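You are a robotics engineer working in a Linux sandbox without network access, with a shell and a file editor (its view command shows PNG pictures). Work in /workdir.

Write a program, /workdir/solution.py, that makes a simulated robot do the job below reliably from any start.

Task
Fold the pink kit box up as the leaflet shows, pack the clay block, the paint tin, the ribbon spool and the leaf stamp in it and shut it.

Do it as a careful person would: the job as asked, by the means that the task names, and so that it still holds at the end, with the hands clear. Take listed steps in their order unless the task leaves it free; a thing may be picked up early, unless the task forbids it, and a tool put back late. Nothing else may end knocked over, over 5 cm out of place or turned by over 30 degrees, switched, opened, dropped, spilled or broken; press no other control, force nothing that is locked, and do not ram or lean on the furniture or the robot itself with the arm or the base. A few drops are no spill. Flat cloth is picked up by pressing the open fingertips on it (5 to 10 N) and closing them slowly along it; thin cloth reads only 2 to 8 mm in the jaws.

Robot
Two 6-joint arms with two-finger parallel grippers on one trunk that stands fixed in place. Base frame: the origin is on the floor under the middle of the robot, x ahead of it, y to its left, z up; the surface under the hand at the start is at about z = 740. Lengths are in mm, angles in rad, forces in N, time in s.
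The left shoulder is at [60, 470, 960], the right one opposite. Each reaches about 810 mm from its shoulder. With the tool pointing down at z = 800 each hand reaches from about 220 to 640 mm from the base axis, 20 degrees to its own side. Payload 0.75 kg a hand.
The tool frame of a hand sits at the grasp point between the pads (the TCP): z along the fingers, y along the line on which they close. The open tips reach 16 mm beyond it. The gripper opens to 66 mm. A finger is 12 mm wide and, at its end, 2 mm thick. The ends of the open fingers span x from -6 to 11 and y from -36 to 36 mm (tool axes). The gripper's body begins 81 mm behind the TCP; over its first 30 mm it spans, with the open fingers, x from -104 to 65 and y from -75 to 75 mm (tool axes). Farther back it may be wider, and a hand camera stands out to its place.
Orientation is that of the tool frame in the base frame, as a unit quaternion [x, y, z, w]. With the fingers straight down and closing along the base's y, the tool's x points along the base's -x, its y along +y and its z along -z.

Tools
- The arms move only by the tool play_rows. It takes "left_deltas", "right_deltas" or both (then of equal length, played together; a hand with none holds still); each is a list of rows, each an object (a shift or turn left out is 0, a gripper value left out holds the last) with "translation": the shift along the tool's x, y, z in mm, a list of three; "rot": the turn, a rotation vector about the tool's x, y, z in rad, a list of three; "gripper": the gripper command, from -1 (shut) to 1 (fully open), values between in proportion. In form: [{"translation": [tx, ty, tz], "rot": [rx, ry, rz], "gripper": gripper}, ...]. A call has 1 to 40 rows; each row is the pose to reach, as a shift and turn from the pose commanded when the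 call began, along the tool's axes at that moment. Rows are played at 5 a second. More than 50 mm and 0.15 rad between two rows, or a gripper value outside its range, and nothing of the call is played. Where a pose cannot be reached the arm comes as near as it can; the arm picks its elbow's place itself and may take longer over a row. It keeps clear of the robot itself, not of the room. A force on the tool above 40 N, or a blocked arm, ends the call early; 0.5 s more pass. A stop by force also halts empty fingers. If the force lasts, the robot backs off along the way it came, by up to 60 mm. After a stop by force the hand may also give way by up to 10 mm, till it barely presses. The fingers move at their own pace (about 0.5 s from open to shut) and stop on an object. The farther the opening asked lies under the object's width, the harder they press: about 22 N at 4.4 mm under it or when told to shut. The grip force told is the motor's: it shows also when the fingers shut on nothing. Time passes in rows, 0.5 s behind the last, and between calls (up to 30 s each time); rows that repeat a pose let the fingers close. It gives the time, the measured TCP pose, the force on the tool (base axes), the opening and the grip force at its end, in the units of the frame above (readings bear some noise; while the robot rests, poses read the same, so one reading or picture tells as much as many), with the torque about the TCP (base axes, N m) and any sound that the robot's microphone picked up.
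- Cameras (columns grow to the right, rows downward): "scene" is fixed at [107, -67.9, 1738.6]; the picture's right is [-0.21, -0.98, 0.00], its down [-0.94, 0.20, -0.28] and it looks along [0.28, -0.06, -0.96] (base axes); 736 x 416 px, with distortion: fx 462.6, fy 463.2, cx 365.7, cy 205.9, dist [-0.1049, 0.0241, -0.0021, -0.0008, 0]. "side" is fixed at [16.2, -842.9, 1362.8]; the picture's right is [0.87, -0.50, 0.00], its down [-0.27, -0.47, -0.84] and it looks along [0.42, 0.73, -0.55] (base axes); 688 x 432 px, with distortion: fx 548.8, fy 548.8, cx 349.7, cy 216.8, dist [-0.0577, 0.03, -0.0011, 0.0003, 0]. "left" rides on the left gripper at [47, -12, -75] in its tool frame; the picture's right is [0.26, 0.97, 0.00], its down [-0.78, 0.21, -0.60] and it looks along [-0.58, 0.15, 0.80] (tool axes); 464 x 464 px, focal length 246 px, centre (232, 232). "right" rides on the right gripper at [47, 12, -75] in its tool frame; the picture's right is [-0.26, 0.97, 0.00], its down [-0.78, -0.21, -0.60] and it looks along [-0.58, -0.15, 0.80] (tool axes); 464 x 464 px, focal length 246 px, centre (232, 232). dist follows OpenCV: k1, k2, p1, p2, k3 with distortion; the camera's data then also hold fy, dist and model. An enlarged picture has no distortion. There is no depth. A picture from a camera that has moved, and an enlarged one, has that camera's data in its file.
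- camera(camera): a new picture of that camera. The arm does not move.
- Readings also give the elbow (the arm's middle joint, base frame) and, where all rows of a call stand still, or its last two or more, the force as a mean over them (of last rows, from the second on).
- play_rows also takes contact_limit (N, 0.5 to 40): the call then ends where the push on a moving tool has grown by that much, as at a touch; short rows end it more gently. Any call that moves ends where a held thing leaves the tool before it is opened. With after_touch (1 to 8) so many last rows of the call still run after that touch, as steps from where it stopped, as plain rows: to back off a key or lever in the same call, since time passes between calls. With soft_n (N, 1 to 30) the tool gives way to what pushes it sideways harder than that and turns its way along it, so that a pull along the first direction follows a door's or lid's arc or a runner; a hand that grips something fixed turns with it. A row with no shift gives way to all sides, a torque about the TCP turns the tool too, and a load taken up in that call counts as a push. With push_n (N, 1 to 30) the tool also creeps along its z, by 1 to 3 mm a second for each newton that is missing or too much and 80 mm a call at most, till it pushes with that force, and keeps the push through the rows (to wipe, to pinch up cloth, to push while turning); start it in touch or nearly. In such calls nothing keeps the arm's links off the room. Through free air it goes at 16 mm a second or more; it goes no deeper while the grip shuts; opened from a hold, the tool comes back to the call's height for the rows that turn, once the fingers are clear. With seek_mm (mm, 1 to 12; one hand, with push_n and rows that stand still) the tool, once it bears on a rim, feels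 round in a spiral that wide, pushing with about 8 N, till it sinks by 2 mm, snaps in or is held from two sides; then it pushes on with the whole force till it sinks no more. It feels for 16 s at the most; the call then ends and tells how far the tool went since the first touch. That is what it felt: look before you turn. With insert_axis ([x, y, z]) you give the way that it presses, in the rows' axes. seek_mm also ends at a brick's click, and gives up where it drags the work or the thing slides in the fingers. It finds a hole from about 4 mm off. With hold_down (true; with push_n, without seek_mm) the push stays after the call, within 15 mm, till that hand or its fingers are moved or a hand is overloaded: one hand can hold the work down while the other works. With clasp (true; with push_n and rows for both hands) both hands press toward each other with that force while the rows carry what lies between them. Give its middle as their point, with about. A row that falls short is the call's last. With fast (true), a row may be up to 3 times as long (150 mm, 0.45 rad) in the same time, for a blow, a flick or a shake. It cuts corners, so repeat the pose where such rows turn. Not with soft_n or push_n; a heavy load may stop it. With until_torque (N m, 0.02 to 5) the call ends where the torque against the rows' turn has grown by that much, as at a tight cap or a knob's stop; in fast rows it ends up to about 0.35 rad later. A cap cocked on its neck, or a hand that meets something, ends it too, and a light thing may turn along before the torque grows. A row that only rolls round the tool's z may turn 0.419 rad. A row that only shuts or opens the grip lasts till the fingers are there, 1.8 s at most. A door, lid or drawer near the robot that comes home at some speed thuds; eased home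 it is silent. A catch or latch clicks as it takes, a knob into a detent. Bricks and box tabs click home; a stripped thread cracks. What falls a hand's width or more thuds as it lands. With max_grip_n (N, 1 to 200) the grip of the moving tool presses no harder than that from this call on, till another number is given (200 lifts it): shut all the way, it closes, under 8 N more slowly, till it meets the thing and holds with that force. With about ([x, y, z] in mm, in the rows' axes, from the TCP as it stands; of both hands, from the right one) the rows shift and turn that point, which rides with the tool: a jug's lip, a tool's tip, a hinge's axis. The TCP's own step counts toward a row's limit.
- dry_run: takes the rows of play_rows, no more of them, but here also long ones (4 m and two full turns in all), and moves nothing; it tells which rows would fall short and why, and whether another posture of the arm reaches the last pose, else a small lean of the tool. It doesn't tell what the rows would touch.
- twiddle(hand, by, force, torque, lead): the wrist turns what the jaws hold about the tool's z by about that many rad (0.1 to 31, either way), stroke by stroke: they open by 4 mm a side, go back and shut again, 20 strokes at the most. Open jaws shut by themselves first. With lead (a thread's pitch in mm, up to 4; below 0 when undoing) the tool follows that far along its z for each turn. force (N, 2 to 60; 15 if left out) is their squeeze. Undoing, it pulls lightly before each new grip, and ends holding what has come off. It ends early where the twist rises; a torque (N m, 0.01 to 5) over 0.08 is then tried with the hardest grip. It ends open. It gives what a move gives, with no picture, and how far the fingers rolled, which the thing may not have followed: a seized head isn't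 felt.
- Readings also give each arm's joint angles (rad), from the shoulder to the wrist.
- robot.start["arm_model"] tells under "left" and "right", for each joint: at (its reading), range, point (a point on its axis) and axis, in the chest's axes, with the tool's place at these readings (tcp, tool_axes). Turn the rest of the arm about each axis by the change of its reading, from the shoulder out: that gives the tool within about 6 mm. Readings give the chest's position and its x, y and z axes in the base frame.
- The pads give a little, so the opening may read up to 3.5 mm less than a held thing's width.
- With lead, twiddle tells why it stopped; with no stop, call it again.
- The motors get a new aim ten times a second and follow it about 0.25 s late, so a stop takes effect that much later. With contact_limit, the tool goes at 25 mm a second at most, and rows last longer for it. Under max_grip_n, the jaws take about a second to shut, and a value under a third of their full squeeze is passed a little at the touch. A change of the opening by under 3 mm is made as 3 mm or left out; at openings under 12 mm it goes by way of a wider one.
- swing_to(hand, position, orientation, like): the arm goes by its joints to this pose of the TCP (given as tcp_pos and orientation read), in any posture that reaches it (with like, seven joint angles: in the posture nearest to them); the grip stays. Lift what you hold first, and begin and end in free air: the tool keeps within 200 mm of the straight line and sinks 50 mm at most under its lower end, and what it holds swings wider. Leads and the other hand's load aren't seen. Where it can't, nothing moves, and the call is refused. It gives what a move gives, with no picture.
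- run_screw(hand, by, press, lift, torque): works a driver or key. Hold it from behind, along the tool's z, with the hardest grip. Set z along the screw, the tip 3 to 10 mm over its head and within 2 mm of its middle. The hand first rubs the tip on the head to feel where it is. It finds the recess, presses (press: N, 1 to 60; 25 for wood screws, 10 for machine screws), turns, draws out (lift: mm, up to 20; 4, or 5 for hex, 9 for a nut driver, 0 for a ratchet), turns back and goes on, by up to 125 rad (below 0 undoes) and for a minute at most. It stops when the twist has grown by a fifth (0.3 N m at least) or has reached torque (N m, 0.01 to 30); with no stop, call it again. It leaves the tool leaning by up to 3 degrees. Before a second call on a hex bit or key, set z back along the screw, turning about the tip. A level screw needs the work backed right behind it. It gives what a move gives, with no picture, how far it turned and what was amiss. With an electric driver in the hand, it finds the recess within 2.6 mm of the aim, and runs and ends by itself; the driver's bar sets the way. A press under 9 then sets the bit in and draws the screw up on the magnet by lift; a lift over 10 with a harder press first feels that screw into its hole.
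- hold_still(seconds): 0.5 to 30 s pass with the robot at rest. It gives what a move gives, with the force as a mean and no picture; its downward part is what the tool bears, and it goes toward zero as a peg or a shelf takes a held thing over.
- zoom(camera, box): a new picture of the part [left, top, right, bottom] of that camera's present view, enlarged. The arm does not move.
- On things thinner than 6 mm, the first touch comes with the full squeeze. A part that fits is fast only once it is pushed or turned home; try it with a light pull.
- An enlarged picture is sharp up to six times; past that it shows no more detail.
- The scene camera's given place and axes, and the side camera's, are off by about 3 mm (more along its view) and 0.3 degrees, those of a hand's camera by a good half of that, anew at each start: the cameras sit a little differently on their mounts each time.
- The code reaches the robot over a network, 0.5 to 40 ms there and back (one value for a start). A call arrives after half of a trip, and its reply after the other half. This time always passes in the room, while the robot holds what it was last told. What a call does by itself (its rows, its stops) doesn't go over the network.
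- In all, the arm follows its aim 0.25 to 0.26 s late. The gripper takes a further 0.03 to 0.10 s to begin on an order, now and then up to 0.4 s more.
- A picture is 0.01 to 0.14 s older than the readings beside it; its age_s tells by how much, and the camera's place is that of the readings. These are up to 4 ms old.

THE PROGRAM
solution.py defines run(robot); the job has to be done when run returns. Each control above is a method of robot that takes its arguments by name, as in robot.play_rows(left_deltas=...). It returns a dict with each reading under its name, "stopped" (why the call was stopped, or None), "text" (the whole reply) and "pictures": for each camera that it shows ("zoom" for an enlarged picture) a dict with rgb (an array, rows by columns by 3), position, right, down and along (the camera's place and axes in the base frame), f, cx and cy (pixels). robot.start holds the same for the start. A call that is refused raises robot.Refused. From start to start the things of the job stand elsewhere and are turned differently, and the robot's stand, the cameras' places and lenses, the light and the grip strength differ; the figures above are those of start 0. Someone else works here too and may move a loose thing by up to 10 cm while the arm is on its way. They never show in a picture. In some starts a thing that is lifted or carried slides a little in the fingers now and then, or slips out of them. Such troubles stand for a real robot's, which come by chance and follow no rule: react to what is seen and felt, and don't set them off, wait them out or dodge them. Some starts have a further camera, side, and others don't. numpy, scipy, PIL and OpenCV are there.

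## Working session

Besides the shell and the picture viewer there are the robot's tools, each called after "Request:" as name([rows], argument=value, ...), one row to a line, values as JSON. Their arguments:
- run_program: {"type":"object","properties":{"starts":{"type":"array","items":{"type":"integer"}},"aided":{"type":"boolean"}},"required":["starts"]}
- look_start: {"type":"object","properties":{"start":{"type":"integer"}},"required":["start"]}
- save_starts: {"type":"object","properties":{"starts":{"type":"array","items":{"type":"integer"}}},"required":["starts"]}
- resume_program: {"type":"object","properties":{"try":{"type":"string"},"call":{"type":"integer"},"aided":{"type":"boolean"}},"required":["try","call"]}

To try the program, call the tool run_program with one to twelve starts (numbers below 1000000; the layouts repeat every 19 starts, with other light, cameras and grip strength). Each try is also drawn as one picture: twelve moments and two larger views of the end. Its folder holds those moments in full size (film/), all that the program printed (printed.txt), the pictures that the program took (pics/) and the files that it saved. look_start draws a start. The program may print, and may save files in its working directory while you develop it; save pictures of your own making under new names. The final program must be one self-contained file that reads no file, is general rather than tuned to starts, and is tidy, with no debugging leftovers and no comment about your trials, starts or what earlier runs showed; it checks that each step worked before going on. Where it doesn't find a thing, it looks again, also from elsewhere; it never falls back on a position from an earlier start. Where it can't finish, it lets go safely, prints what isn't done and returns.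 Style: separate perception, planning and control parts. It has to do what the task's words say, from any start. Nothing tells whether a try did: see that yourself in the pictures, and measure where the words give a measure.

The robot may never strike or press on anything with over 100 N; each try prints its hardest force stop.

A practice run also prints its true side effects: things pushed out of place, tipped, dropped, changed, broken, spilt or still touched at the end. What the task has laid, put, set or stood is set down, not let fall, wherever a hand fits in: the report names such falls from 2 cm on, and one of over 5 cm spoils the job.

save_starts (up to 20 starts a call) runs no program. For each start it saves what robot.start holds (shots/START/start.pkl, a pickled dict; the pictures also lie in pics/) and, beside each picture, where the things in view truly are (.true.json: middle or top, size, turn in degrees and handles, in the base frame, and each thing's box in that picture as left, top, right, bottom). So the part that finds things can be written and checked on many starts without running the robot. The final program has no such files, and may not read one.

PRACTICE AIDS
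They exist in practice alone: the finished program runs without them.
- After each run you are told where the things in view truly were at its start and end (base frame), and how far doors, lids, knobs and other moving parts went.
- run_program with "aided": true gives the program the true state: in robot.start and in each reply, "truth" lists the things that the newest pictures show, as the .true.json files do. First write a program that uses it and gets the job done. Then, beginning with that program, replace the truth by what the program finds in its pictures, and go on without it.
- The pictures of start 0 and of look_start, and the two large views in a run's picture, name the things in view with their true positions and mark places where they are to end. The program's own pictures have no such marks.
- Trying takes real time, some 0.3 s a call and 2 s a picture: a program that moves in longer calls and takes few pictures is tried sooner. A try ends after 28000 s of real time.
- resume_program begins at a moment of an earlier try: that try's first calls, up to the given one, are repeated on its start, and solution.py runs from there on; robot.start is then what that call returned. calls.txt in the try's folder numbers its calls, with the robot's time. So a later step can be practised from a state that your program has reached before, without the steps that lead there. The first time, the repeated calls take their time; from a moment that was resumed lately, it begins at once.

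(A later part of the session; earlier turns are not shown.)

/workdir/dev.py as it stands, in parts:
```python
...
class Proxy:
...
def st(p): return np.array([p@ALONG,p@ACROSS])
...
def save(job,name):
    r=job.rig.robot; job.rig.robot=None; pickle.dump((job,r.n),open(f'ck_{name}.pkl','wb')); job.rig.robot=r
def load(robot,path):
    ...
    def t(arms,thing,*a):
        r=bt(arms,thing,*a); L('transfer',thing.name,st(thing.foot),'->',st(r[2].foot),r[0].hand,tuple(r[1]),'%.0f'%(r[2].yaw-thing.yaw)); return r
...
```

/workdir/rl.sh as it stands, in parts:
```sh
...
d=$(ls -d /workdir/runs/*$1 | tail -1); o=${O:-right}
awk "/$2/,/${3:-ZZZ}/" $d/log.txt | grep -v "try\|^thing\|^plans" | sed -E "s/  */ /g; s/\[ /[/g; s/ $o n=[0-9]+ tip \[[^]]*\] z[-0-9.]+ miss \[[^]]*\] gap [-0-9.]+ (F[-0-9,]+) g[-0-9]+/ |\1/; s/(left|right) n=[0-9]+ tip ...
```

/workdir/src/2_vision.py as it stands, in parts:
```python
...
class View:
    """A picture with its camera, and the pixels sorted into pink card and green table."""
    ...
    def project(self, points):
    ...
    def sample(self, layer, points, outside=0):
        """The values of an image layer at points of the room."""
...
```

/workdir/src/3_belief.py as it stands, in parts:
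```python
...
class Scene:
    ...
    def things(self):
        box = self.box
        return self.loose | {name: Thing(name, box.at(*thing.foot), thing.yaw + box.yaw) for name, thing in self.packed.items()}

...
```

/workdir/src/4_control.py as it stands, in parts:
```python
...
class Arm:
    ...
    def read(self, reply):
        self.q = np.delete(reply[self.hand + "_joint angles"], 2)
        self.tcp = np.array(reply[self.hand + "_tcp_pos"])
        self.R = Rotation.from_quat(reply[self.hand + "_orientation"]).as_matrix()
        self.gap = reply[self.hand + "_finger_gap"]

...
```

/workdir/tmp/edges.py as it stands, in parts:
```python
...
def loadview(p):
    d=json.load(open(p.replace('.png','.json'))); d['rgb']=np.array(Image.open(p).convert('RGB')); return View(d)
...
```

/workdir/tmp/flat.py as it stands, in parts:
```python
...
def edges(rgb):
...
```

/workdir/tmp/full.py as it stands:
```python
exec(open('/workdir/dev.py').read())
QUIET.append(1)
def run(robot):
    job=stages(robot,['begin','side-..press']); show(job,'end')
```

Request:
run_program(starts=[0,5,6,7,8,9,10], aided=true)

```text
start 0: the program ran to its end; ended at 380 s after 140 calls; force stops 0; side effects: none; picture: runs/064_start0/film.png
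truly, at the start (base frame, mm): pink kit box middle [307.0, -155.0, 741.0], turned 125.0 degrees; clay block middle [428.0, 95.0, 749.0], turned -58.0 degrees; pink kit box inside top [306.0, -156.0, 743.0], turned 125.0 degrees; paint tin middle [523.0, 59.0, 749.0], turned -125.0 degrees; ribbon spool middle [555.0, -169.0, 749.0], turned -138.0 degrees; leaf stamp middle [591.0, -82.0, 749.0], turned -108.0 degrees; pink kit box right front ear middle [339.0, 3.0, 741.0], turned to -0.0 degrees (shut 90.0, open 0.0); pink kit box wall top middle [424.0, -72.0, 741.0], turned to -0.0 degrees (shut 90.0, open 0.0); pink kit box inner wall middle [446.0, -56.0, 741.0], turned to 0.0 degrees (shut 90.0, open 0.0); pink kit box front wall middle [402.0, -88.0, 741.0], turned to -0.0 degrees (shut 90.0, open 0.0); pink kit box right side middle [243.0, -65.0, 741.0], turned to 0.0 degrees (shut 90.0, open 0.0); pink kit box left side middle [371.0, -245.0, 741.0], turned to 0.0 degrees (shut 90.0, open 0.0); pink kit box left back ear middle [277.0, -312.0, 741.0], turned to 0.0 degrees (shut 90.0, open 0.0); leaflet middle [588.0, -376.0, 873.0], turned -126.0 degrees; pink kit box left front ear middle [467.0, -177.0, 741.0], turned to -0.0 degrees (shut 90.0, open 0.0); pink kit box back wall middle [213.0, -222.0, 741.0], turned to -0.0 degrees (shut 90.0, open 0.0)
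truly, at the end (base frame, mm): pink kit box middle [366.0, -46.0, 741.0], turned 136.0 degrees; clay block middle [519.0, 262.0, 749.0], turned -178.0 degrees; pink kit box inside top [365.0, -47.0, 743.0], turned 136.0 degrees; paint tin middle [589.0, 191.0, 749.0], turned -63.0 degrees; ribbon spool middle [555.0, -169.0, 749.0], turned -138.0 degrees; leaf stamp middle [591.0, -82.0, 749.0], turned -108.0 degrees; pink kit box right front ear middle [386.0, 74.0, 773.0], turned to 67.9 degrees (shut 90.0, open 0.0); pink kit box left lid wing middle [277.0, -280.0, 742.0], turned to 0.0 degrees (shut 90.0, open 0.0); pink kit box inner wall middle [469.0, 59.0, 797.0], turned to 1.4 degrees (shut 90.0, open 0.0); pink kit box lid flap middle [134.0, -283.0, 742.0], turned to 0.0 degrees (shut 90.0, open 0.0); pink kit box left back ear middle [354.0, -195.0, 763.0], turned to -1.2 degrees (shut 90.0, open 0.0); pink kit box wall top middle [456.0, 46.0, 777.0], turned to 1.3 degrees (shut 90.0, open 0.0); pink kit box lid middle [208.0, -207.0, 742.0], turned to -0.3 degrees (shut 90.0, open 0.0); pink kit box right side middle [298.0, 21.0, 764.0], turned to 69.8 degrees (shut 90.0, open 0.0); pink kit box front wall middle [442.0, 32.0, 758.0], turned to 44.0 degrees (shut 90.0, open 0.0); pink kit box back wall middle [285.0, -128.0, 742.0], turned to 0.2 degrees (shut 90.0, open 0.0)
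truly, parts that move: pink kit box right front ear turns from 90 (shut) to 0 (open) degrees: -0 at the start, -0 to 95 on the way, 67.9 at the end; pink kit box wall top turns from 90 (shut) to 0 (open) degrees: -0 at the start, -0 to 9.3 on the way, 1.3 at the end; pink kit box inner wall turns from 90 (shut) to 0 (open) degrees: 0 at the start, 0 to 8 on the way, 1.4 at the end; pink kit box front wall turns from 90 (shut) to 0 (open) degrees: -0 at the start, -0.1 to 92.1 on the way, 44 at the end; pink kit box right side turns from 90 (shut) to 0 (open) degrees: 0 at the start, 0 to 130.5 on the way, 69.8 at the end; pink kit box left side turns from 90 (shut) to 0 (open) degrees: 0 at the start, 0 to 135 on the way, 66.7 at the end; pink kit box left back ear turns from 90 (shut) to 0 (open) degrees: 0 at the start, -1.5 to 0.1 on the way, -1.2 at the end; pink kit box left front ear turns from 90 (shut) to 0 (open) degrees: -0 at the start, -1.5 to 94.3 on the way, 66 at the end
the box is not to be seen
FAILED in front #139 t=377 box [221.7 289.5] 45.4 err [-4.5 -1.9 -0.6] front=44/44 side+=77/70 side-=71/67

start 5: the program ran to its end; ended at 721 s after 396 calls; force stops 6, the hardest at 54 N; side effects: none; picture: runs/064_start5/film.png
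truly, at the start (base frame, mm): pink kit box middle [331.0, -135.0, 741.0], turned 140.0 degrees; clay block middle [491.0, 110.0, 749.0], turned -37.0 degrees; pink kit box inside top [330.0, -136.0, 743.0], turned 140.0 degrees; paint tin middle [553.0, 53.0, 749.0], turned -134.0 degrees; ribbon spool middle [524.0, -193.0, 749.0], turned -118.0 degrees; leaf stamp middle [597.0, -105.0, 749.0], turned -106.0 degrees; pink kit box right front ear middle [323.0, 27.0, 741.0], turned to -0.0 degrees (shut 90.0, open 0.0); pink kit box inner wall middle [441.0, -5.0, 741.0], turned to 0.0 degrees (shut 90.0, open 0.0); pink kit box wall top middle [423.0, -26.0, 741.0], turned to -0.0 degrees (shut 90.0, open 0.0); pink kit box front wall middle [406.0, -46.0, 741.0], turned to -0.0 degrees (shut 90.0, open 0.0); pink kit box right side middle [246.0, -63.0, 741.0], turned to 0.0 degrees (shut 90.0, open 0.0); leaflet middle [489.0, -474.0, 873.0], turned -128.0 degrees; pink kit box left back ear middle [340.0, -294.0, 741.0], turned to 0.0 degrees (shut 90.0, open 0.0); pink kit box left side middle [415.0, -206.0, 741.0], turned to 0.0 degrees (shut 90.0, open 0.0); pink kit box left front ear middle [491.0, -117.0, 741.0], turned to -0.0 degrees (shut 90.0, open 0.0); pink kit box back wall middle [256.0, -223.0, 741.0], turned to -0.0 degrees (shut 90.0, open 0.0)
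truly, at the end (base frame, mm): pink kit box middle [369.0, -33.0, 742.0], turned 131.0 degrees; clay block middle [508.0, 245.0, 749.0], turned -96.0 degrees; pink kit box inside top [368.0, -34.0, 743.0], turned 131.0 degrees; paint tin middle [609.0, -28.0, 749.0], turned -128.0 degrees; ribbon spool middle [552.0, -190.0, 749.0], turned -118.0 degrees; leaf stamp middle [597.0, -105.0, 749.0], turned -106.0 degrees; pink kit box right front ear middle [400.0, 77.0, 771.0], turned to 76.9 degrees (shut 90.0, open 0.0); pink kit box left lid wing middle [261.0, -259.0, 742.0], turned to 0.3 degrees (shut 90.0, open 0.0); leaflet middle [489.0, -474.0, 873.0], turned -128.0 degrees; pink kit box right side middle [310.0, 36.0, 765.0], turned to 77.8 degrees (shut 90.0, open 0.0); pink kit box inner wall middle [446.0, 33.0, 795.0], turned to 59.7 degrees (shut 90.0, open 0.0); pink kit box wall top middle [463.0, 47.0, 781.0], turned to 44.4 degrees (shut 90.0, open 0.0); pink kit box left back ear middle [342.0, -178.0, 765.0], turned to -0.9 degrees (shut 90.0, open 0.0); pink kit box front wall middle [451.0, 37.0, 760.0], turned to 49.0 degrees (shut 90.0, open 0.0); pink kit box lid middle [198.0, -181.0, 741.0], turned to 0.0 degrees (shut 90.0, open 0.0); pink kit box back wall middle [282.0, -109.0, 742.0], turned to -0.0 degrees (shut 90.0, open 0.0)
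truly, parts that move: pink kit box right front ear turns from 90 (shut) to 0 (open) degrees: -0 at the start, -0 to 109.7 on the way, 76.9 at the end; pink kit box inner wall turns from 90 (shut) to 0 (open) degrees: 0 at the start, 0 to 110.6 on the way, 59.7 at the end; pink kit box wall top turns from 90 (shut) to 0 (open) degrees: -0 at the start, -0 to 78.8 on the way, 44.4 at the end; pink kit box front wall turns from 90 (shut) to 0 (open) degrees: -0 at the start, -0.1 to 92.5 on the way, 49 at the end; pink kit box right side turns from 90 (shut) to 0 (open) degrees: 0 at the start, 0 to 132 on the way, 77.8 at the end; pink kit box left back ear turns from 90 (shut) to 0 (open) degrees: 0 at the start, -3.8 to 0.2 on the way, -0.9 at the end; pink kit box left side turns from 90 (shut) to 0 (open) degrees: 0 at the start, 0 to 136.3 on the way, 77.2 at the end; pink kit box left front ear turns from 90 (shut) to 0 (open) degrees: -0 at the start, -3.8 to 95.6 on the way, 76.4 at the end
setting the paint tin aside: the paint tin is not in the grip
rolling the front wall over: a move ended early: stopped in row 1 (left hand): the force on the tool passed its limit at 40 N (the readings are from after the stop); the commanded pose is now the measured one
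rolling the front wall over: a move ended early: stopped in row 2 (left hand): the force on the tool passed its limit at 44 N (the readings are from after the stop); the commanded pose is now the measured one
rolling the front wall over: a move ended early: stopped in row 1 (left hand): the force on the tool passed its limit at 43 N (the readings are from after the stop); the commanded pose is now the measured one
rolling the front wall over: a move ended early: stopped in row 1 (left hand): the force on the tool passed its limit at 43 N (the readings are from after the stop); the commanded pose is now the measured one
rolling the front wall over: a move ended early: stopped in row 2 (left hand): the force on the tool passed its limit at 44 N (the readings are from after the stop); the commanded pose is now the measured one
rolling the front wall over: a move ended early: stopped in row 1 (left hand): the force on the tool passed its limit at 54 N (the readings are from after the stop); the commanded pose is now the measured one
rolling the front wall over did not work
FAILED in roll #395 t=720 box [238.7 282.3] 40.5 err [-0.6  2.2 -0.5] front=45/49 top=56/44 inner=48/60 side+=80/78 side-=75/77 frontE+=70/77 frontE-=70/76

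start 6: the program ran to its end; ended at 410 s after 158 calls; force stops 0; side effects: none; picture: runs/064_start6/film.png
truly, at the start (base frame, mm): pink kit box middle [301.0, -93.0, 741.0], turned 125.0 degrees; clay block middle [422.0, 122.0, 749.0], turned -45.0 degrees; pink kit box inside top [300.0, -94.0, 743.0], turned 125.0 degrees; paint tin middle [507.0, 63.0, 749.0], turned -158.0 degrees; ribbon spool middle [435.0, -231.0, 749.0], turned -169.0 degrees; leaf stamp middle [621.0, -104.0, 749.0], turned -129.0 degrees; pink kit box left side middle [365.0, -183.0, 741.0], turned to 0.0 degrees (shut 90.0, open 0.0); pink kit box left back ear middle [271.0, -250.0, 741.0], turned to 0.0 degrees (shut 90.0, open 0.0); pink kit box left front ear middle [461.0, -116.0, 741.0], turned to -0.0 degrees (shut 90.0, open 0.0); pink kit box back wall middle [206.0, -160.0, 741.0], turned to -0.0 degrees (shut 90.0, open 0.0); pink kit box front wall middle [396.0, -26.0, 741.0], turned to -0.0 degrees (shut 90.0, open 0.0); pink kit box right front ear middle [333.0, 65.0, 741.0], turned to -0.0 degrees (shut 90.0, open 0.0); pink kit box wall top middle [418.0, -10.0, 741.0], turned to -0.0 degrees (shut 90.0, open 0.0); pink kit box right side middle [237.0, -3.0, 741.0], turned to 0.0 degrees (shut 90.0, open 0.0); leaflet middle [490.0, -468.0, 873.0], turned -142.0 degrees; pink kit box inner wall middle [440.0, 5.0, 741.0], turned to 0.0 degrees (shut 90.0, open 0.0)
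truly, at the end (base frame, mm): pink kit box middle [365.0, -46.0, 741.0], turned 135.0 degrees; clay block middle [519.0, 256.0, 749.0], turned -166.0 degrees; pink kit box inside top [363.0, -47.0, 743.0], turned 135.0 degrees; paint tin middle [574.0, 198.0, 749.0], turned -128.0 degrees; ribbon spool middle [473.0, -279.0, 749.0], turned -169.0 degrees; leaf stamp middle [621.0, -104.0, 749.0], turned -129.0 degrees; pink kit box right front ear middle [385.0, 74.0, 773.0], turned to 66.9 degrees (shut 90.0, open 0.0); pink kit box left lid wing middle [275.0, -280.0, 742.0], turned to 0.1 degrees (shut 90.0, open 0.0); leaflet middle [490.0, -468.0, 873.0], turned -142.0 degrees; pink kit box inner wall middle [469.0, 60.0, 796.0], turned to 1.4 degrees (shut 90.0, open 0.0); pink kit box lid flap middle [131.0, -282.0, 741.0], turned to 0.0 degrees (shut 90.0, open 0.0); pink kit box wall top middle [456.0, 46.0, 776.0], turned to 1.3 degrees (shut 90.0, open 0.0); pink kit box left back ear middle [351.0, -194.0, 764.0], turned to -0.5 degrees (shut 90.0, open 0.0); pink kit box right side middle [297.0, 21.0, 764.0], turned to 70.1 degrees (shut 90.0, open 0.0); pink kit box lid middle [206.0, -207.0, 742.0], turned to -0.1 degrees (shut 90.0, open 0.0); pink kit box front wall middle [442.0, 32.0, 758.0], turned to 42.6 degrees (shut 90.0, open 0.0)
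truly, parts that move: pink kit box left side turns from 90 (shut) to 0 (open) degrees: 0 at the start, 0 to 140.3 on the way, 70.7 at the end; pink kit box left back ear turns from 90 (shut) to 0 (open) degrees: 0 at the start, -11.9 to 0.1 on the way, -0.5 at the end; pink kit box left front ear turns from 90 (shut) to 0 (open) degrees: -0 at the start, -11.9 to 90.9 on the way, 67.4 at the end; pink kit box back wall turns from 90 (shut) to 0 (open) degrees: -0 at the start, -0 to 0.3 on the way, 0.1 at the end; pink kit box front wall turns from 90 (shut) to 0 (open) degrees: -0 at the start, -0.1 to 90.7 on the way, 42.6 at the end; pink kit box right front ear turns from 90 (shut) to 0 (open) degrees: -0 at the start, -2.2 to 90.8 on the way, 66.9 at the end; pink kit box wall top turns from 90 (shut) to 0 (open) degrees: -0 at the start, -0 to 10 on the way, 1.3 at the end; pink kit box right side turns from 90 (shut) to 0 (open) degrees: 0 at the start, 0 to 135.5 on the way, 70.1 at the end
the box is not to be seen
FAILED in front #157 t=407 box [221.7 289.5] 45.3 err [-3.5 -1.9  0.3] front=44/43 side+=79/70 side-=81/71 frontE-=68/67

start 7: the program ran to its end; ended at 459 s after 174 calls; force stops 1, the hardest at 40 N; side effects: none; picture: runs/064_start7/film.png
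truly, at the start (base frame, mm): pink kit box middle [286.0, -116.0, 741.0], turned 118.0 degrees; clay block middle [396.0, 90.0, 749.0], turned -16.0 degrees; pink kit box inside top [285.0, -117.0, 743.0], turned 118.0 degrees; paint tin middle [514.0, -10.0, 749.0], turned -152.0 degrees; ribbon spool middle [568.0, -139.0, 749.0], turned -172.0 degrees; leaf stamp middle [624.0, -59.0, 749.0], turned -100.0 degrees; pink kit box left side middle [338.0, -214.0, 741.0], turned to 0.0 degrees (shut 90.0, open 0.0); pink kit box left front ear middle [442.0, -159.0, 741.0], turned to -0.0 degrees (shut 90.0, open 0.0); pink kit box left back ear middle [236.0, -268.0, 741.0], turned to 0.0 degrees (shut 90.0, open 0.0); pink kit box front wall middle [389.0, -62.0, 741.0], turned to -0.0 degrees (shut 90.0, open 0.0); pink kit box wall top middle [413.0, -49.0, 741.0], turned to -0.0 degrees (shut 90.0, open 0.0); leaflet middle [577.0, -365.0, 873.0], turned -131.0 degrees; pink kit box inner wall middle [437.0, -37.0, 741.0], turned to 0.0 degrees (shut 90.0, open 0.0); pink kit box back wall middle [184.0, -170.0, 741.0], turned to -0.0 degrees (shut 90.0, open 0.0); pink kit box right side middle [235.0, -18.0, 741.0], turned to 0.0 degrees (shut 90.0, open 0.0); pink kit box right front ear middle [339.0, 37.0, 741.0], turned to -0.0 degrees (shut 90.0, open 0.0)
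truly, at the end (base frame, mm): pink kit box middle [365.0, -45.0, 741.0], turned 135.0 degrees; clay block middle [516.0, 267.0, 749.0], turned 15.0 degrees; pink kit box inside top [363.0, -46.0, 743.0], turned 135.0 degrees; paint tin middle [520.0, -198.0, 749.0], turned 118.0 degrees; ribbon spool middle [574.0, -147.0, 749.0], turned -172.0 degrees; leaf stamp middle [624.0, -59.0, 749.0], turned -100.0 degrees; pink kit box left lid wing middle [275.0, -279.0, 742.0], turned to 0.2 degrees (shut 90.0, open 0.0); pink kit box right front ear middle [385.0, 74.0, 773.0], turned to 68.1 degrees (shut 90.0, open 0.0); pink kit box lid flap middle [132.0, -282.0, 741.0], turned to 0.0 degrees (shut 90.0, open 0.0); pink kit box inner wall middle [468.0, 60.0, 797.0], turned to 1.4 degrees (shut 90.0, open 0.0); pink kit box left back ear middle [352.0, -195.0, 764.0], turned to -1.2 degrees (shut 90.0, open 0.0); pink kit box lid middle [206.0, -206.0, 742.0], turned to -0.1 degrees (shut 90.0, open 0.0); pink kit box wall top middle [455.0, 47.0, 777.0], turned to 1.3 degrees (shut 90.0, open 0.0); pink kit box right side middle [297.0, 21.0, 764.0], turned to 70.1 degrees (shut 90.0, open 0.0); pink kit box front wall middle [441.0, 32.0, 758.0], turned to 43.5 degrees (shut 90.0, open 0.0); leaflet middle [577.0, -365.0, 873.0], turned -131.0 degrees
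truly, parts that move: pink kit box left side turns from 90 (shut) to 0 (open) degrees: 0 at the start, 0 to 135 on the way, 68 at the end; pink kit box left front ear turns from 90 (shut) to 0 (open) degrees: -0 at the start, -1.8 to 95.4 on the way, 65.9 at the end; pink kit box left back ear turns from 90 (shut) to 0 (open) degrees: 0 at the start, -1.8 to 0.1 on the way, -1.2 at the end; pink kit box front wall turns from 90 (shut) to 0 (open) degrees: -0 at the start, -0.1 to 92.4 on the way, 43.5 at the end; pink kit box wall top turns from 90 (shut) to 0 (open) degrees: -0 at the start, -0 to 9 on the way, 1.3 at the end; pink kit box inner wall turns from 90 (shut) to 0 (open) degrees: 0 at the start, 0 to 7.7 on the way, 1.4 at the end; pink kit box back wall turns from 90 (shut) to 0 (open) degrees: -0 at the start, -0 to 0.3 on the way, 0.1 at the end; pink kit box right side turns from 90 (shut) to 0 (open) degrees: 0 at the start, 0 to 131.3 on the way, 70.1 at the end
raising the left-hand wall: a move ended early: stopped in row 13 (right hand): the force on the tool passed its limit at 40 N (the readings are from after the stop); the commanded pose is now the measured one
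the box is not to be seen
FAILED in front #173 t=455 box [224.5 292.3] 44.9 err [ 0.5 -2.9 -0.1] front=45/44 side+=77/70 side-=74/68

start 8: the program ran to its end; ended at 755 s after 335 calls; force stops 2, the hardest at 45 N; side effects: kit clay on the floor; kit clay was dropped, not set down; picture: runs/064_start8/film.png
truly, at the start (base frame, mm): pink kit box middle [308.0, -152.0, 741.0], turned 115.0 degrees; clay block middle [473.0, 78.0, 749.0], turned -78.0 degrees; pink kit box inside top [307.0, -153.0, 743.0], turned 115.0 degrees; paint tin middle [593.0, -47.0, 749.0], turned -110.0 degrees; ribbon spool middle [630.0, -222.0, 749.0], turned -129.0 degrees; leaf stamp middle [657.0, -131.0, 749.0], turned -100.0 degrees; pink kit box right front ear middle [369.0, -3.0, 741.0], turned to -0.0 degrees (shut 90.0, open 0.0); pink kit box left side middle [355.0, -253.0, 741.0], turned to 0.0 degrees (shut 90.0, open 0.0); leaflet middle [443.0, -480.0, 873.0], turned -139.0 degrees; pink kit box left front ear middle [461.0, -204.0, 741.0], turned to -0.0 degrees (shut 90.0, open 0.0); pink kit box right side middle [262.0, -52.0, 741.0], turned to 0.0 degrees (shut 90.0, open 0.0); pink kit box front wall middle [414.0, -104.0, 741.0], turned to -0.0 degrees (shut 90.0, open 0.0); pink kit box left back ear middle [250.0, -301.0, 741.0], turned to 0.0 degrees (shut 90.0, open 0.0); pink kit box wall top middle [438.0, -93.0, 741.0], turned to -0.0 degrees (shut 90.0, open 0.0); pink kit box inner wall middle [463.0, -81.0, 741.0], turned to 0.0 degrees (shut 90.0, open 0.0); pink kit box back wall middle [203.0, -201.0, 741.0], turned to -0.0 degrees (shut 90.0, open 0.0)
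truly, at the end (base frame, mm): pink kit box middle [502.0, 56.0, 742.0], turned 135.0 degrees; clay block middle [199.0, 412.0, 9.0], turned 79.0 degrees; pink kit box inside top [500.0, 54.0, 743.0], turned 135.0 degrees; paint tin middle [593.0, -47.0, 749.0], turned -110.0 degrees; ribbon spool middle [630.0, -222.0, 749.0], turned -129.0 degrees; leaf stamp middle [657.0, -131.0, 749.0], turned -100.0 degrees; pink kit box right side middle [440.0, 117.0, 766.0], turned to 88.7 degrees (shut 90.0, open 0.0); leaflet middle [443.0, -480.0, 873.0], turned -139.0 degrees; pink kit box right front ear middle [523.0, 159.0, 766.0], turned to 89.6 degrees (shut 90.0, open 0.0); pink kit box right back ear middle [398.0, 36.0, 766.0], turned to 92.9 degrees (shut 90.0, open 0.0); pink kit box wall top middle [564.0, 118.0, 790.0], turned to 81.4 degrees (shut 90.0, open 0.0); pink kit box lid flap middle [268.0, -180.0, 742.0], turned to 0.2 degrees (shut 90.0, open 0.0); pink kit box inner wall middle [561.0, 116.0, 767.0], turned to 97.7 degrees (shut 90.0, open 0.0); pink kit box front wall middle [566.0, 121.0, 766.0], turned to 89.5 degrees (shut 90.0, open 0.0); pink kit box left lid wing middle [411.0, -178.0, 742.0], turned to 0.4 degrees (shut 90.0, open 0.0); pink kit box back wall middle [420.0, -27.0, 742.0], turned to -0.1 degrees (shut 90.0, open 0.0)
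truly, parts that move: pink kit box right front ear turns from 90 (shut) to 0 (open) degrees: -0 at the start, -0.2 to 92.3 on the way, 89.6 at the end; pink kit box left side turns from 90 (shut) to 0 (open) degrees: 0 at the start, 0 to 136.3 on the way, 88.7 at the end; pink kit box left front ear turns from 90 (shut) to 0 (open) degrees: -0 at the start, -2.4 to 92.1 on the way, 89.6 at the end; pink kit box right side turns from 90 (shut) to 0 (open) degrees: 0 at the start, 0 to 133.5 on the way, 88.7 at the end; pink kit box front wall turns from 90 (shut) to 0 (open) degrees: -0 at the start, -0.1 to 91.2 on the way, 89.5 at the end; pink kit box left back ear turns from 90 (shut) to 0 (open) degrees: 0 at the start, -2.3 to 172 on the way, 93.4 at the end; pink kit box wall top turns from 90 (shut) to 0 (open) degrees: -0 at the start, -0 to 98.2 on the way, 81.4 at the end; pink kit box inner wall turns from 90 (shut) to 0 (open) degrees: 0 at the start, 0 to 109.7 on the way, 97.7 at the end
   [33] heard: thud
raising the left-hand wall: a move ended early: stopped in row 10 (left hand): the force on the tool passed its limit at 40 N (the readings are from after the stop); the commanded pose is now the measured one
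raising the left-hand wall: a move ended early: stopped in row 10 (left hand): the force on the tool passed its limit at 45 N (the readings are from after the stop); the commanded pose is now the measured one
folding the left-hand wing did not work
FAILED in wing+ #334 t=754 box [400.3 315. ] 45.4 err [3.8 4.3 0.4]

start 9: the program ran to its end; ended at 373 s after 138 calls; force stops 0; side effects: none; picture: runs/064_start9/film.png
truly, at the start (base frame, mm): pink kit box middle [322.0, -91.0, 741.0], turned 139.0 degrees; clay block middle [455.0, 97.0, 749.0], turned -38.0 degrees; pink kit box inside top [321.0, -92.0, 743.0], turned 139.0 degrees; paint tin middle [577.0, 16.0, 749.0], turned -161.0 degrees; ribbon spool middle [551.0, -223.0, 749.0], turned -117.0 degrees; leaf stamp middle [611.0, -95.0, 749.0], turned -103.0 degrees; leaflet middle [398.0, -483.0, 873.0], turned -144.0 degrees; pink kit box right front ear middle [316.0, 70.0, 741.0], turned to -0.0 degrees (shut 90.0, open 0.0); pink kit box inner wall middle [434.0, 37.0, 741.0], turned to 0.0 degrees (shut 90.0, open 0.0); pink kit box wall top middle [416.0, 17.0, 741.0], turned to -0.0 degrees (shut 90.0, open 0.0); pink kit box front wall middle [398.0, -4.0, 741.0], turned to -0.0 degrees (shut 90.0, open 0.0); pink kit box right side middle [239.0, -18.0, 741.0], turned to 0.0 degrees (shut 90.0, open 0.0); pink kit box left lid wing middle [246.0, -330.0, 741.0], turned to 0.0 degrees (shut 90.0, open 0.0); pink kit box left back ear middle [329.0, -250.0, 741.0], turned to 0.0 degrees (shut 90.0, open 0.0); pink kit box left front ear middle [482.0, -76.0, 741.0], turned to -0.0 degrees (shut 90.0, open 0.0); pink kit box left side middle [405.0, -164.0, 741.0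], turned to 0.0 degrees (shut 90.0, open 0.0)
truly, at the end (base frame, mm): pink kit box middle [365.0, -47.0, 741.0], turned 135.0 degrees; clay block middle [519.0, 254.0, 749.0], turned -100.0 degrees; pink kit box inside top [363.0, -49.0, 743.0], turned 135.0 degrees; paint tin middle [586.0, 188.0, 749.0], turned -133.0 degrees; ribbon spool middle [551.0, -223.0, 749.0], turned -117.0 degrees; leaf stamp middle [611.0, -95.0, 749.0], turned -103.0 degrees; leaflet middle [398.0, -483.0, 873.0], turned -144.0 degrees; pink kit box right front ear middle [385.0, 73.0, 773.0], turned to 66.6 degrees (shut 90.0, open 0.0); pink kit box left lid wing middle [275.0, -281.0, 742.0], turned to 0.0 degrees (shut 90.0, open 0.0); pink kit box inner wall middle [469.0, 58.0, 796.0], turned to 1.4 degrees (shut 90.0, open 0.0); pink kit box lid flap middle [131.0, -283.0, 742.0], turned to 0.0 degrees (shut 90.0, open 0.0); pink kit box wall top middle [455.0, 44.0, 777.0], turned to 1.4 degrees (shut 90.0, open 0.0); pink kit box left back ear middle [352.0, -197.0, 764.0], turned to -1.2 degrees (shut 90.0, open 0.0); pink kit box right side middle [297.0, 20.0, 764.0], turned to 69.2 degrees (shut 90.0, open 0.0); pink kit box lid middle [205.0, -208.0, 742.0], turned to -0.2 degrees (shut 90.0, open 0.0); pink kit box front wall middle [442.0, 30.0, 758.0], turned to 43.4 degrees (shut 90.0, open 0.0)
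truly, parts that move: pink kit box right front ear turns from 90 (shut) to 0 (open) degrees: -0 at the start, -0 to 92.5 on the way, 66.6 at the end; pink kit box inner wall turns from 90 (shut) to 0 (open) degrees: 0 at the start, 0 to 8.2 on the way, 1.4 at the end; pink kit box wall top turns from 90 (shut) to 0 (open) degrees: -0 at the start, -0 to 9.6 on the way, 1.4 at the end; pink kit box front wall turns from 90 (shut) to 0 (open) degrees: -0 at the start, -0.1 to 91.3 on the way, 43.4 at the end; pink kit box right side turns from 90 (shut) to 0 (open) degrees: 0 at the start, 0 to 132 on the way, 69.2 at the end; pink kit box left lid wing turns from 90 (shut) to 0 (open) degrees: 0 at the start, 0 to 0 on the way, 0 at the end; pink kit box left back ear turns from 90 (shut) to 0 (open) degrees: 0 at the start, -2.4 to 0.1 on the way, -1.2 at the end; pink kit box left front ear turns from 90 (shut) to 0 (open) degrees: -0 at the start, -2.4 to 92.4 on the way, 66.1 at the end
the box is not to be seen
FAILED in front #137 t=370 box [221.7 289.5] 45.2 err [-3.5 -0.9  0.2] front=44/43 side+=79/69 side-=74/68

start 10: the program crashed; ended at 126 s after 66 calls; force stops 0; side effects: none; picture: runs/064_start10/film.png
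truly, at the start (base frame, mm): pink kit box middle [317.0, -192.0, 741.0], turned 124.0 degrees; clay block middle [432.0, 104.0, 749.0], turned -62.0 degrees; pink kit box inside top [315.0, -193.0, 743.0], turned 124.0 degrees; paint tin middle [535.0, 40.0, 749.0], turned -97.0 degrees; ribbon spool middle [527.0, -194.0, 749.0], turned -135.0 degrees; leaf stamp middle [596.0, -161.0, 749.0], turned -142.0 degrees; pink kit box left side middle [378.0, -284.0, 741.0], turned to 0.0 degrees (shut 90.0, open 0.0); pink kit box right front ear middle [353.0, -35.0, 741.0], turned to -0.0 degrees (shut 90.0, open 0.0); pink kit box back wall middle [220.0, -256.0, 741.0], turned to 0.0 degrees (shut 90.0, open 0.0); pink kit box left back ear middle [282.0, -348.0, 741.0], turned to 0.0 degrees (shut 90.0, open 0.0); pink kit box front wall middle [413.0, -127.0, 741.0], turned to -0.0 degrees (shut 90.0, open 0.0); leaflet middle [393.0, -472.0, 873.0], turned -132.0 degrees; pink kit box left front ear middle [476.0, -218.0, 742.0], turned to 0.0 degrees (shut 90.0, open 0.0); pink kit box right side middle [255.0, -100.0, 741.0], turned to 0.0 degrees (shut 90.0, open 0.0); pink kit box wall top middle [436.0, -112.0, 741.0], turned to -0.0 degrees (shut 90.0, open 0.0); pink kit box inner wall middle [458.0, -97.0, 741.0], turned to -0.0 degrees (shut 90.0, open 0.0)
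truly, at the end (base frame, mm): pink kit box middle [316.0, -192.0, 741.0], turned 124.0 degrees; clay block middle [507.0, 262.0, 749.0], turned -168.0 degrees; pink kit box inside top [315.0, -193.0, 743.0], turned 124.0 degrees; paint tin middle [570.0, 201.0, 749.0], turned -67.0 degrees; ribbon spool middle [588.0, -264.0, 749.0], turned -135.0 degrees; leaf stamp middle [596.0, -161.0, 749.0], turned -142.0 degrees; pink kit box left front ear middle [475.0, -219.0, 742.0], turned to 0.7 degrees (shut 90.0, open 0.0); pink kit box inner wall middle [458.0, -98.0, 741.0], turned to -0.0 degrees (shut 90.0, open 0.0); pink kit box left side middle [377.0, -285.0, 741.0], turned to 0.0 degrees (shut 90.0, open 0.0); pink kit box wall top middle [435.0, -113.0, 741.0], turned to -0.0 degrees (shut 90.0, open 0.0); pink kit box front wall middle [412.0, -128.0, 741.0], turned to -0.0 degrees (shut 90.0, open 0.0); leaflet middle [393.0, -472.0, 873.0], turned -132.0 degrees; pink kit box left back ear middle [281.0, -348.0, 741.0], turned to 0.0 degrees (shut 90.0, open 0.0); pink kit box right front ear middle [353.0, -35.0, 742.0], turned to -0.0 degrees (shut 90.0, open 0.0); pink kit box back wall middle [220.0, -256.0, 741.0], turned to 0.0 degrees (shut 90.0, open 0.0); pink kit box right side middle [255.0, -100.0, 741.0], turned to -0.0 degrees (shut 90.0, open 0.0)
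truly, parts that move: pink kit box left side turns from 90 (shut) to 0 (open) degrees: 0 at the start, 0 to 0 on the way, 0 at the end; pink kit box right front ear turns from 90 (shut) to 0 (open) degrees: -0 at the start, -0 to -0 on the way, -0 at the end; pink kit box back wall turns from 90 (shut) to 0 (open) degrees: 0 at the start, 0 to 0 on the way, 0 at the end; pink kit box left back ear turns from 90 (shut) to 0 (open) degrees: 0 at the start, 0 to 0 on the way, 0 at the end; pink kit box front wall turns from 90 (shut) to 0 (open) degrees: -0 at the start, -0 to -0 on the way, -0 at the end; pink kit box left front ear turns from 90 (shut) to 0 (open) degrees: 0 at the start, 0 to 0.7 on the way, 0.7 at the end; pink kit box right side turns from 90 (shut) to 0 (open) degrees: 0 at the start, 0 to 0 on the way, -0 at the end; pink kit box wall top turns from 90 (shut) to 0 (open) degrees: -0 at the start, -0 to -0 on the way, -0 at the end
setting the clay block aside: a move ended early: stopped in row 6 (left hand): the held thing left the tool; the commanded pose is now the measured one
raising the right-hand wall: the right hand finds no free way
the right hand finds no free way
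FAILED in side- #65 t=125 box [ 92.  361.5] 33.5 err [ 4.7  1.5 -0.5] 
Traceback (most recent call last):
  File "solution.py", line 4, in run
    job=stages(robot,['begin','side-..press']); show(job,'end')
                                                ~~~~^^^^^^^^^^^
  File "<string>", line 129, in show
  File "<string>", line 128, in <lambda>
KeyError: 'pink kit box lid flap'
```

```bash
cd /workdir
cat tmp/mc_all.txt | grep -v "finished|$" | cut -c1-200; tail -22 runs/064_start9/log.txt | sed -E 's/  */ /g; s/\[ /[/g' | cut -c1-130
```

```text
chose False 4 {'front': 44}
 try scene 265 0.52 sur 0.3 m 12100 [1. 1.9 0.2 -0.2 -0. -0.2] POOR
 try scene 265 0.52 sur 0.3 m 12100 [1. 1.9 0.2 -0.2 -0. -0.2] POOR
 try scene 255 0.5 sur 2.8 m 12551 [0.4 0.6 0.1 33.1 -0. -0.2] POOR
 try scene 322 0.64 sur 0.8 m 13274 [4.9 -0.8 -0.9 -3.9 -0. -0.3] 
chose False 4 {'front': 44}
 try scene 267 0.53 sur 0.3 m 12268 [1. -1.6 0.2 0. -0. -0.2] POOR
 try scene 267 0.53 sur 0.3 m 12268 [1. -1.6 0.2 0. -0. -0.2] POOR
 try scene 255 0.5 sur 2.8 m 12551 [0.3 0.6 0.1 33. -0. -0.2] POOR
 try scene 322 0.64 sur 0.8 m 13268 [4.8 -0.8 -0.9 -3.9 -0. -0.3] 
chose False 4 {'front': 44}
 try scene 267 0.53 sur 0.3 m 12293 [1.1 -1.6 0.2 0.1 -0. -0.2] POOR
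 try scene 267 0.53 sur 0.3 m 12293 [1.1 -1.6 0.2 0.1 -0. -0.2] POOR
 try scene 254 0.51 sur 2.8 m 13117 [0.5 -2.7 0.1 33.7 -0. -0.2] POOR
 try scene 318 0.63 sur 1.0 m 13236 [4.9 -4.3 -0.9 -4.1 -0. -0.3] 
chose False 4 {'front': 44}
 try scene 261 0.52 sur 0.3 m 12087 [1. 1.9 0.2 -0.2 -0. -0.2] POOR
 try scene 261 0.52 sur 0.3 m 12087 [1. 1.9 0.2 -0.2 -0. -0.2] POOR
 try scene 254 0.51 sur 2.8 m 12531 [0.4 0.6 0.1 33.1 -0. -0.2] POOR
 try scene 318 0.63 sur 0.8 m 13243 [4.7 -0.8 -0.9 -3.8 -0. -0.3] 
chose False 4 {'front': 44}
T end t=370 lid z 742.0 flap z 741.0 back=0.2 lid=-0.2 flap=0.0 wing-=0.0 wing+=0.0 back ear+=0.1 back ear-=-1.2
```

```bash
cd /workdir && cat > sum.sh <<'EOF'
#!/bin/bash
# sum.sh run : one line of stage results per start
for d in /workdir/runs/$1_start*; do echo "== ${d##*_}: $(grep -h " cpu" $d/log.txt | sed -E 's/ cpu[0-9]+//; s/ t=[0-9]+ box \[[^]]*\] [-0-9.]+ err \[[^]]*\]//; s/frontE/E/g; s/backE/bE/g; s/side([-+])=/s\1=/g; s/ $//' | awk "/^${2:-begin}/,0" | tr '\n' '|' | cut -c1-${W:-500})"; done
EOF
chmod +x sum.sh; W=260 ./sum.sh 064 side-; sed -i 's/^    job=stages(robot,\(.*\)); show(job,.end.)/    stages(robot,\1)/' tmp/full.py; cat tmp/full.py
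```

```text
== start0: side- #73 s-=73/75|side+ #89 s+=77/77|fear- #101 s-=72/69 E-=68/66|fear+ #113 E+=68/68|
== start10: 
== start5: side- #79 s-=74/76|side+ #95 s+=78/78|fear- #107 s-=74/70 E-=68/66|fear+ #119 s+=79/76 E+=68/66|front #143 front=47/44 s+=78/69 s-=72/67|
== start6: side- #90 s-=81/84|side+ #107 s+=80/80|fear- #119 s-=81/74 E-=68/65|fear+ #131 s+=80/78 E+=68/66|
== start7: side- #91 s-=74/77|side+ #123 s+=77/78|fear- #135 s-=75/72 E-=68/66|fear+ #147 E+=68/68|
== start8: side- #70 s-=76/77|side+ #114 s+=80/79|fear- #126 s-=75/71 E-=68/66|fear+ #138 s+=80/77 E+=68/66|front #162 front=45/43 s+=80/70 s-=75/68|roll #234 front=90/90 top=86/82 inner=93/97 s+=89/89 s-=89/89 E+=90/90 E-=90/90|bear- #247 bE-=92/94|bear+ #266 bE+=92/93|
== start9: side- #71 s-=76/78|side+ #87 s+=78/78|fear- #99 s+=82/78 s-=75/72 E-=68/66|fear+ #111 s+=79/76 E+=68/65|
exec(open('/workdir/dev.py').read())
QUIET.append(1)
def run(robot):
    stages(robot,['begin','side-..press'])
```

```bash
cd /workdir && awk '/^STAGE side-/,0' runs/064_start8/log.txt | grep -v "try\|^plans" | sed -E 's/  */ /g; s/\[ /[/g; s/n=([0-9]+) tip/\1/g; s/\.[0-9]([] ])/\1/g' | cut -c1-120 | head -34; grep -n "" runs/064_start8/calls.txt | sed -n 26,36p | cut -c1-150
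```

```text
STAGE side-
pair ('right', {'along': 0, 'lean': 0, 'flip': 1, 'name': 'side-', 'twist': -1, 'size': (48, 177, 38), 'last': 130, 'dwe
transfer clay block [395. 278] -> [560. 185.] left (270, 0, 10, 1) 90
#26 left 16 [395 281] z76 miss [2 -1 -0] gap 65 F-5,11,0 g0 
thing clay block 25 [395. 277] 284 0.82
#28 left 7 [392. 275] z1 miss [-3 -0 -3] gap 65 F-1,4,2 g0 
#29 left 4 [392. 277] z0 miss [-2 -1 -4] gap 49 F-0,0,4 g7 
#30 left 3 [393 278] z33 miss [-0 -1 -1] gap 49 F-0,2,-5 g7 
#31 left 39 [561 183] z43 miss [0 1 -1] gap 49 F7,-8,-3 g7 
#32 left 6 [561. 182.] z1 miss [-1 2 -3] gap 49 F-1,1,3 g7 
#33 left 10 [560 184] z77 miss [-0. 0 -0. ] gap 58 F-1,1,-4 g0 
#34 left 25 [437. 26] z170 miss [-2. 0 0] gap 65 F5,-6,-1 g0 
chose True 1 {}
thing paint tin 9 [393 452] 0 0.92
thing ribbon spool 9 [296 603] 0 0.89
thing leaf stamp 9 [379 557] 260 0.86
thing clay block 9 [581 142] 206 0.14
thing clay block 400 [-15 643. ] 22 0.57
pair ('left', None) ('right', None)
#36 left 23 [206 284] z62 miss [-1 -0 -2] gap 0 F1,10,1 g26 
#37 right 11 [56 410] z64 miss [1 1 -0] gap 0 F-5,-1,2 g25 
look left 638 0.99 sur 0 [0 0 0] [-0. -0 0] [-0 -0 -0. ] 
#39 left 8 [205 281] z1 miss [-3 1 -1] gap 0 F-0,-2,20 g26 right 8 [51 410. ] z3 miss [-1 -1 0] gap 0 F-3,-2,29 g26 
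#40 left 13 [253 260] z1 miss [-0 3 -0] gap 0 F-6,-8,12 g25 right 13 [152 432] z4 miss [-0 0 1] gap 0 F-13,4,17 g25 
#41 left 10 [251 260] z72 miss [-1 -1 -1] gap 0 F1,2,-3 g26 right 10 [152 431] z75 miss [-0 0 1] gap 0 F-1,0,-4 g26 
#42 left 21 [438 27] z169 miss [-0 0 -0] gap 65 F0,-7,-1 g0 
#43 right 10 [-82 451] z241 miss [0 2 1] gap 65 F6,-2,1 g0 
chose True 1 {}
thing clay block 9 [582 142] 206 0.15
thing paint tin 9 [393 452] 0 0.92
thing ribbon spool 9 [296 603] 0 0.89
thing leaf stamp 9 [379 557] 260 0.86
thing clay block 400 [182 782] 198 0.56
pair ('left', None) ('right', None)
26:26 48.8 s play_rows
27:27 48.8 s camera
28:28 50.9 s play_rows
29:29 53.2 s play_rows
30:30 54.6 s play_rows
31:31 63.0 s play_rows
32:32 64.7 s play_rows
33:33 67.2 s play_rows
34:34 72.9 s play_rows
35:35 72.9 s camera
36:36 82.7 s play_rows
```

```bash
cd /workdir && cat > tmp/t_table.py <<'EOF'
__name__='x'; exec(open('/workdir/tmp/edges.py').read())
outs=[]
for s in range(20):
    try: st_=pickle.load(open(f'/workdir/shots/{s}/start.pkl','rb'))
    except Exception: continue
    v=View(st_['pictures']['scene'])
    S,T=np.meshgrid(np.arange(760,-140,-4.),np.arange(60,860,4.),indexing='ij'); g=S[...,None]*ALONG+T[...,None]*ACROSS+TABLE_Z*UP
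    im=v.sample(v.rgb,g).copy(); im[v.sample(v.green,g)]//=np.array([2,1,2],np.uint8)
    im[:,(145-60)//4]=(255,0,0); im[(760-628)//4]=(255,0,0); outs.append(im)
outs=outs[:18]
Image.fromarray(np.vstack([np.hstack(outs[i:i+6]) for i in range(0,18,6)])).save('/tmp/e.png'); print(len(outs))
EOF
python3 tmp/t_table.py
```

```text
18
```

View /tmp/e.png

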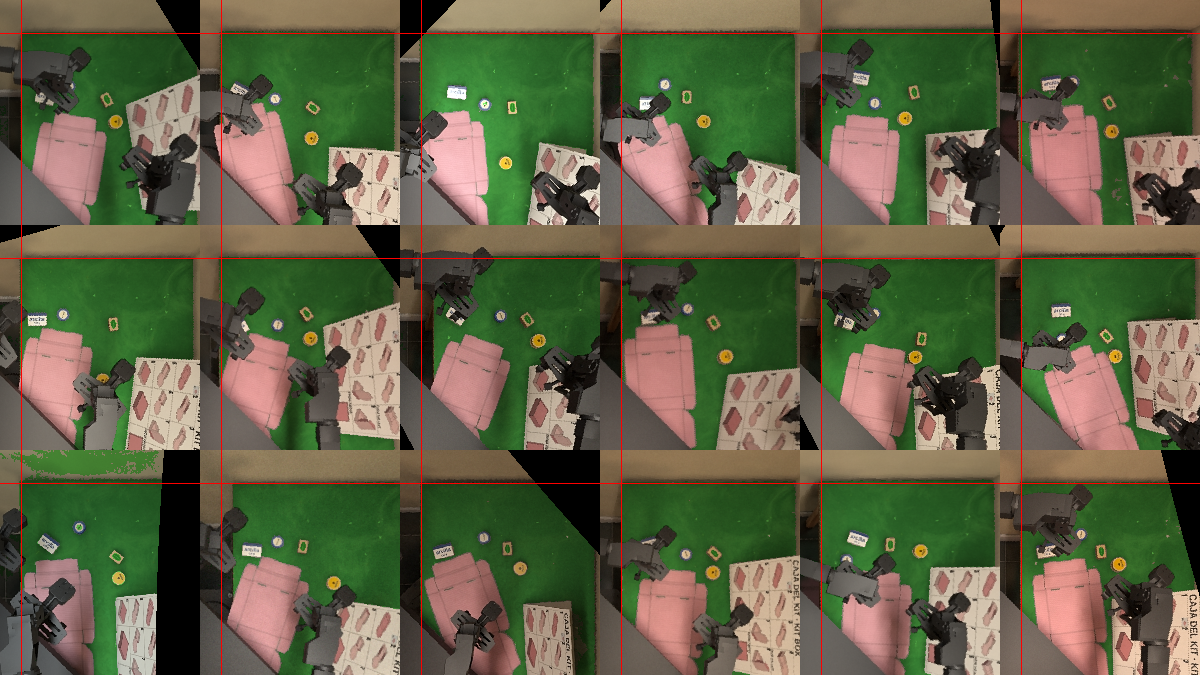

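```bash
cd /workdir && awk '/^STAGE side-/,0' runs/064_start10/log.txt | grep -v "try\|^plans\|^thing" | sed -E 's/  */ /g; s/\[ /[/g; s/n=([0-9]+) tip/\1/g; s/\.[0-9]([] ])/\1/g' | cut -c1-110 | tail -16; python3 - <<'EOF'
__name__='x'; exec(open('/workdir/tmp/edges.py').read())
job,_=pickle.load(open('/workdir/runs/064_start10/ck_begin.pkl','rb')); l=job.scene.leaflet
print(st(l[0]),st(l[-26]),st(l[25]),l[25][2]); print({n:st(t.foot) for n,t in job.scene.things.items()})
import glob; p=sorted(glob.glob('/workdir/runs/064_start10/pics/*scene.png'))[-1]; v=loadview(p); im=v.rgb.copy()
for x,y in v.project(l): cv2.circle(im,(int(x),int(y)),0,(255,0,0),-1)
Image.fromarray(im).save('/tmp/e.png')
EOF
```

```text
#50 left 3 [407 350] z35 miss [-3 1. -1] gap 45 F2,-9,-4 g11 
#51 left 7 [548 266] z44 miss [-1 2 -2] gap 45 F3,-10,-4 g11 
#52 left 6 [548 267] z8 miss [-0 1 1. ] gap 45 F-2,3,8 g11 
#53 left 10 [549 268] z79 miss [0 1 0. ] gap 54 F-0,0,-4 g0 
#54 left 9 [439 25] z171 miss [-0 2 1] gap 65 F2,-6,-2 g0 
chose True 1 {}
transfer ribbon spool [239 513] -> [236. 605.] right (90, 0, -10, 1) 0
#56 right 12 [243. 513] z73 miss [2 2 -3] gap 66 F-9,-1,1 g0 
#58 right 7 [242 510] z2 miss [-0 2. -2] gap 65 F1,1,8 g0 
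#59 right 4 [244 507] z2 miss [-1 4 -2] gap 51 F2,1,8 g6 
#60 right 3 [244 508] z31 miss [-0 4 -3] gap 51 F-1,1,-4 g7 
#61 right 5 [236 603] z38 miss [-0 1 -6] gap 51 F-10,2,0 g6 
#62 right 6 [234 605] z2 miss [-0 -1 -2] gap 50 F-1,-0,13 g6 
#63 right 10 [235 605] z72 miss [-0 -0 -4] gap 61 F-2,0,-4 g0 
#64 right 4 [235 605] z88 miss [0 0 -3] gap 66 F-0,-0,-3 g0 
chose False 4 {'side-': 0}
[151.  510.5] [-280.6  529.3] [156.5 637.1] 1011.892336110995
{'clay block': array([382.2, 235. ]), 'paint tin': array([411.2, 353.1]), 'ribbon spool': array([239.4, 513.6]), 'leaf stamp': array([312.2, 538.4])}
```

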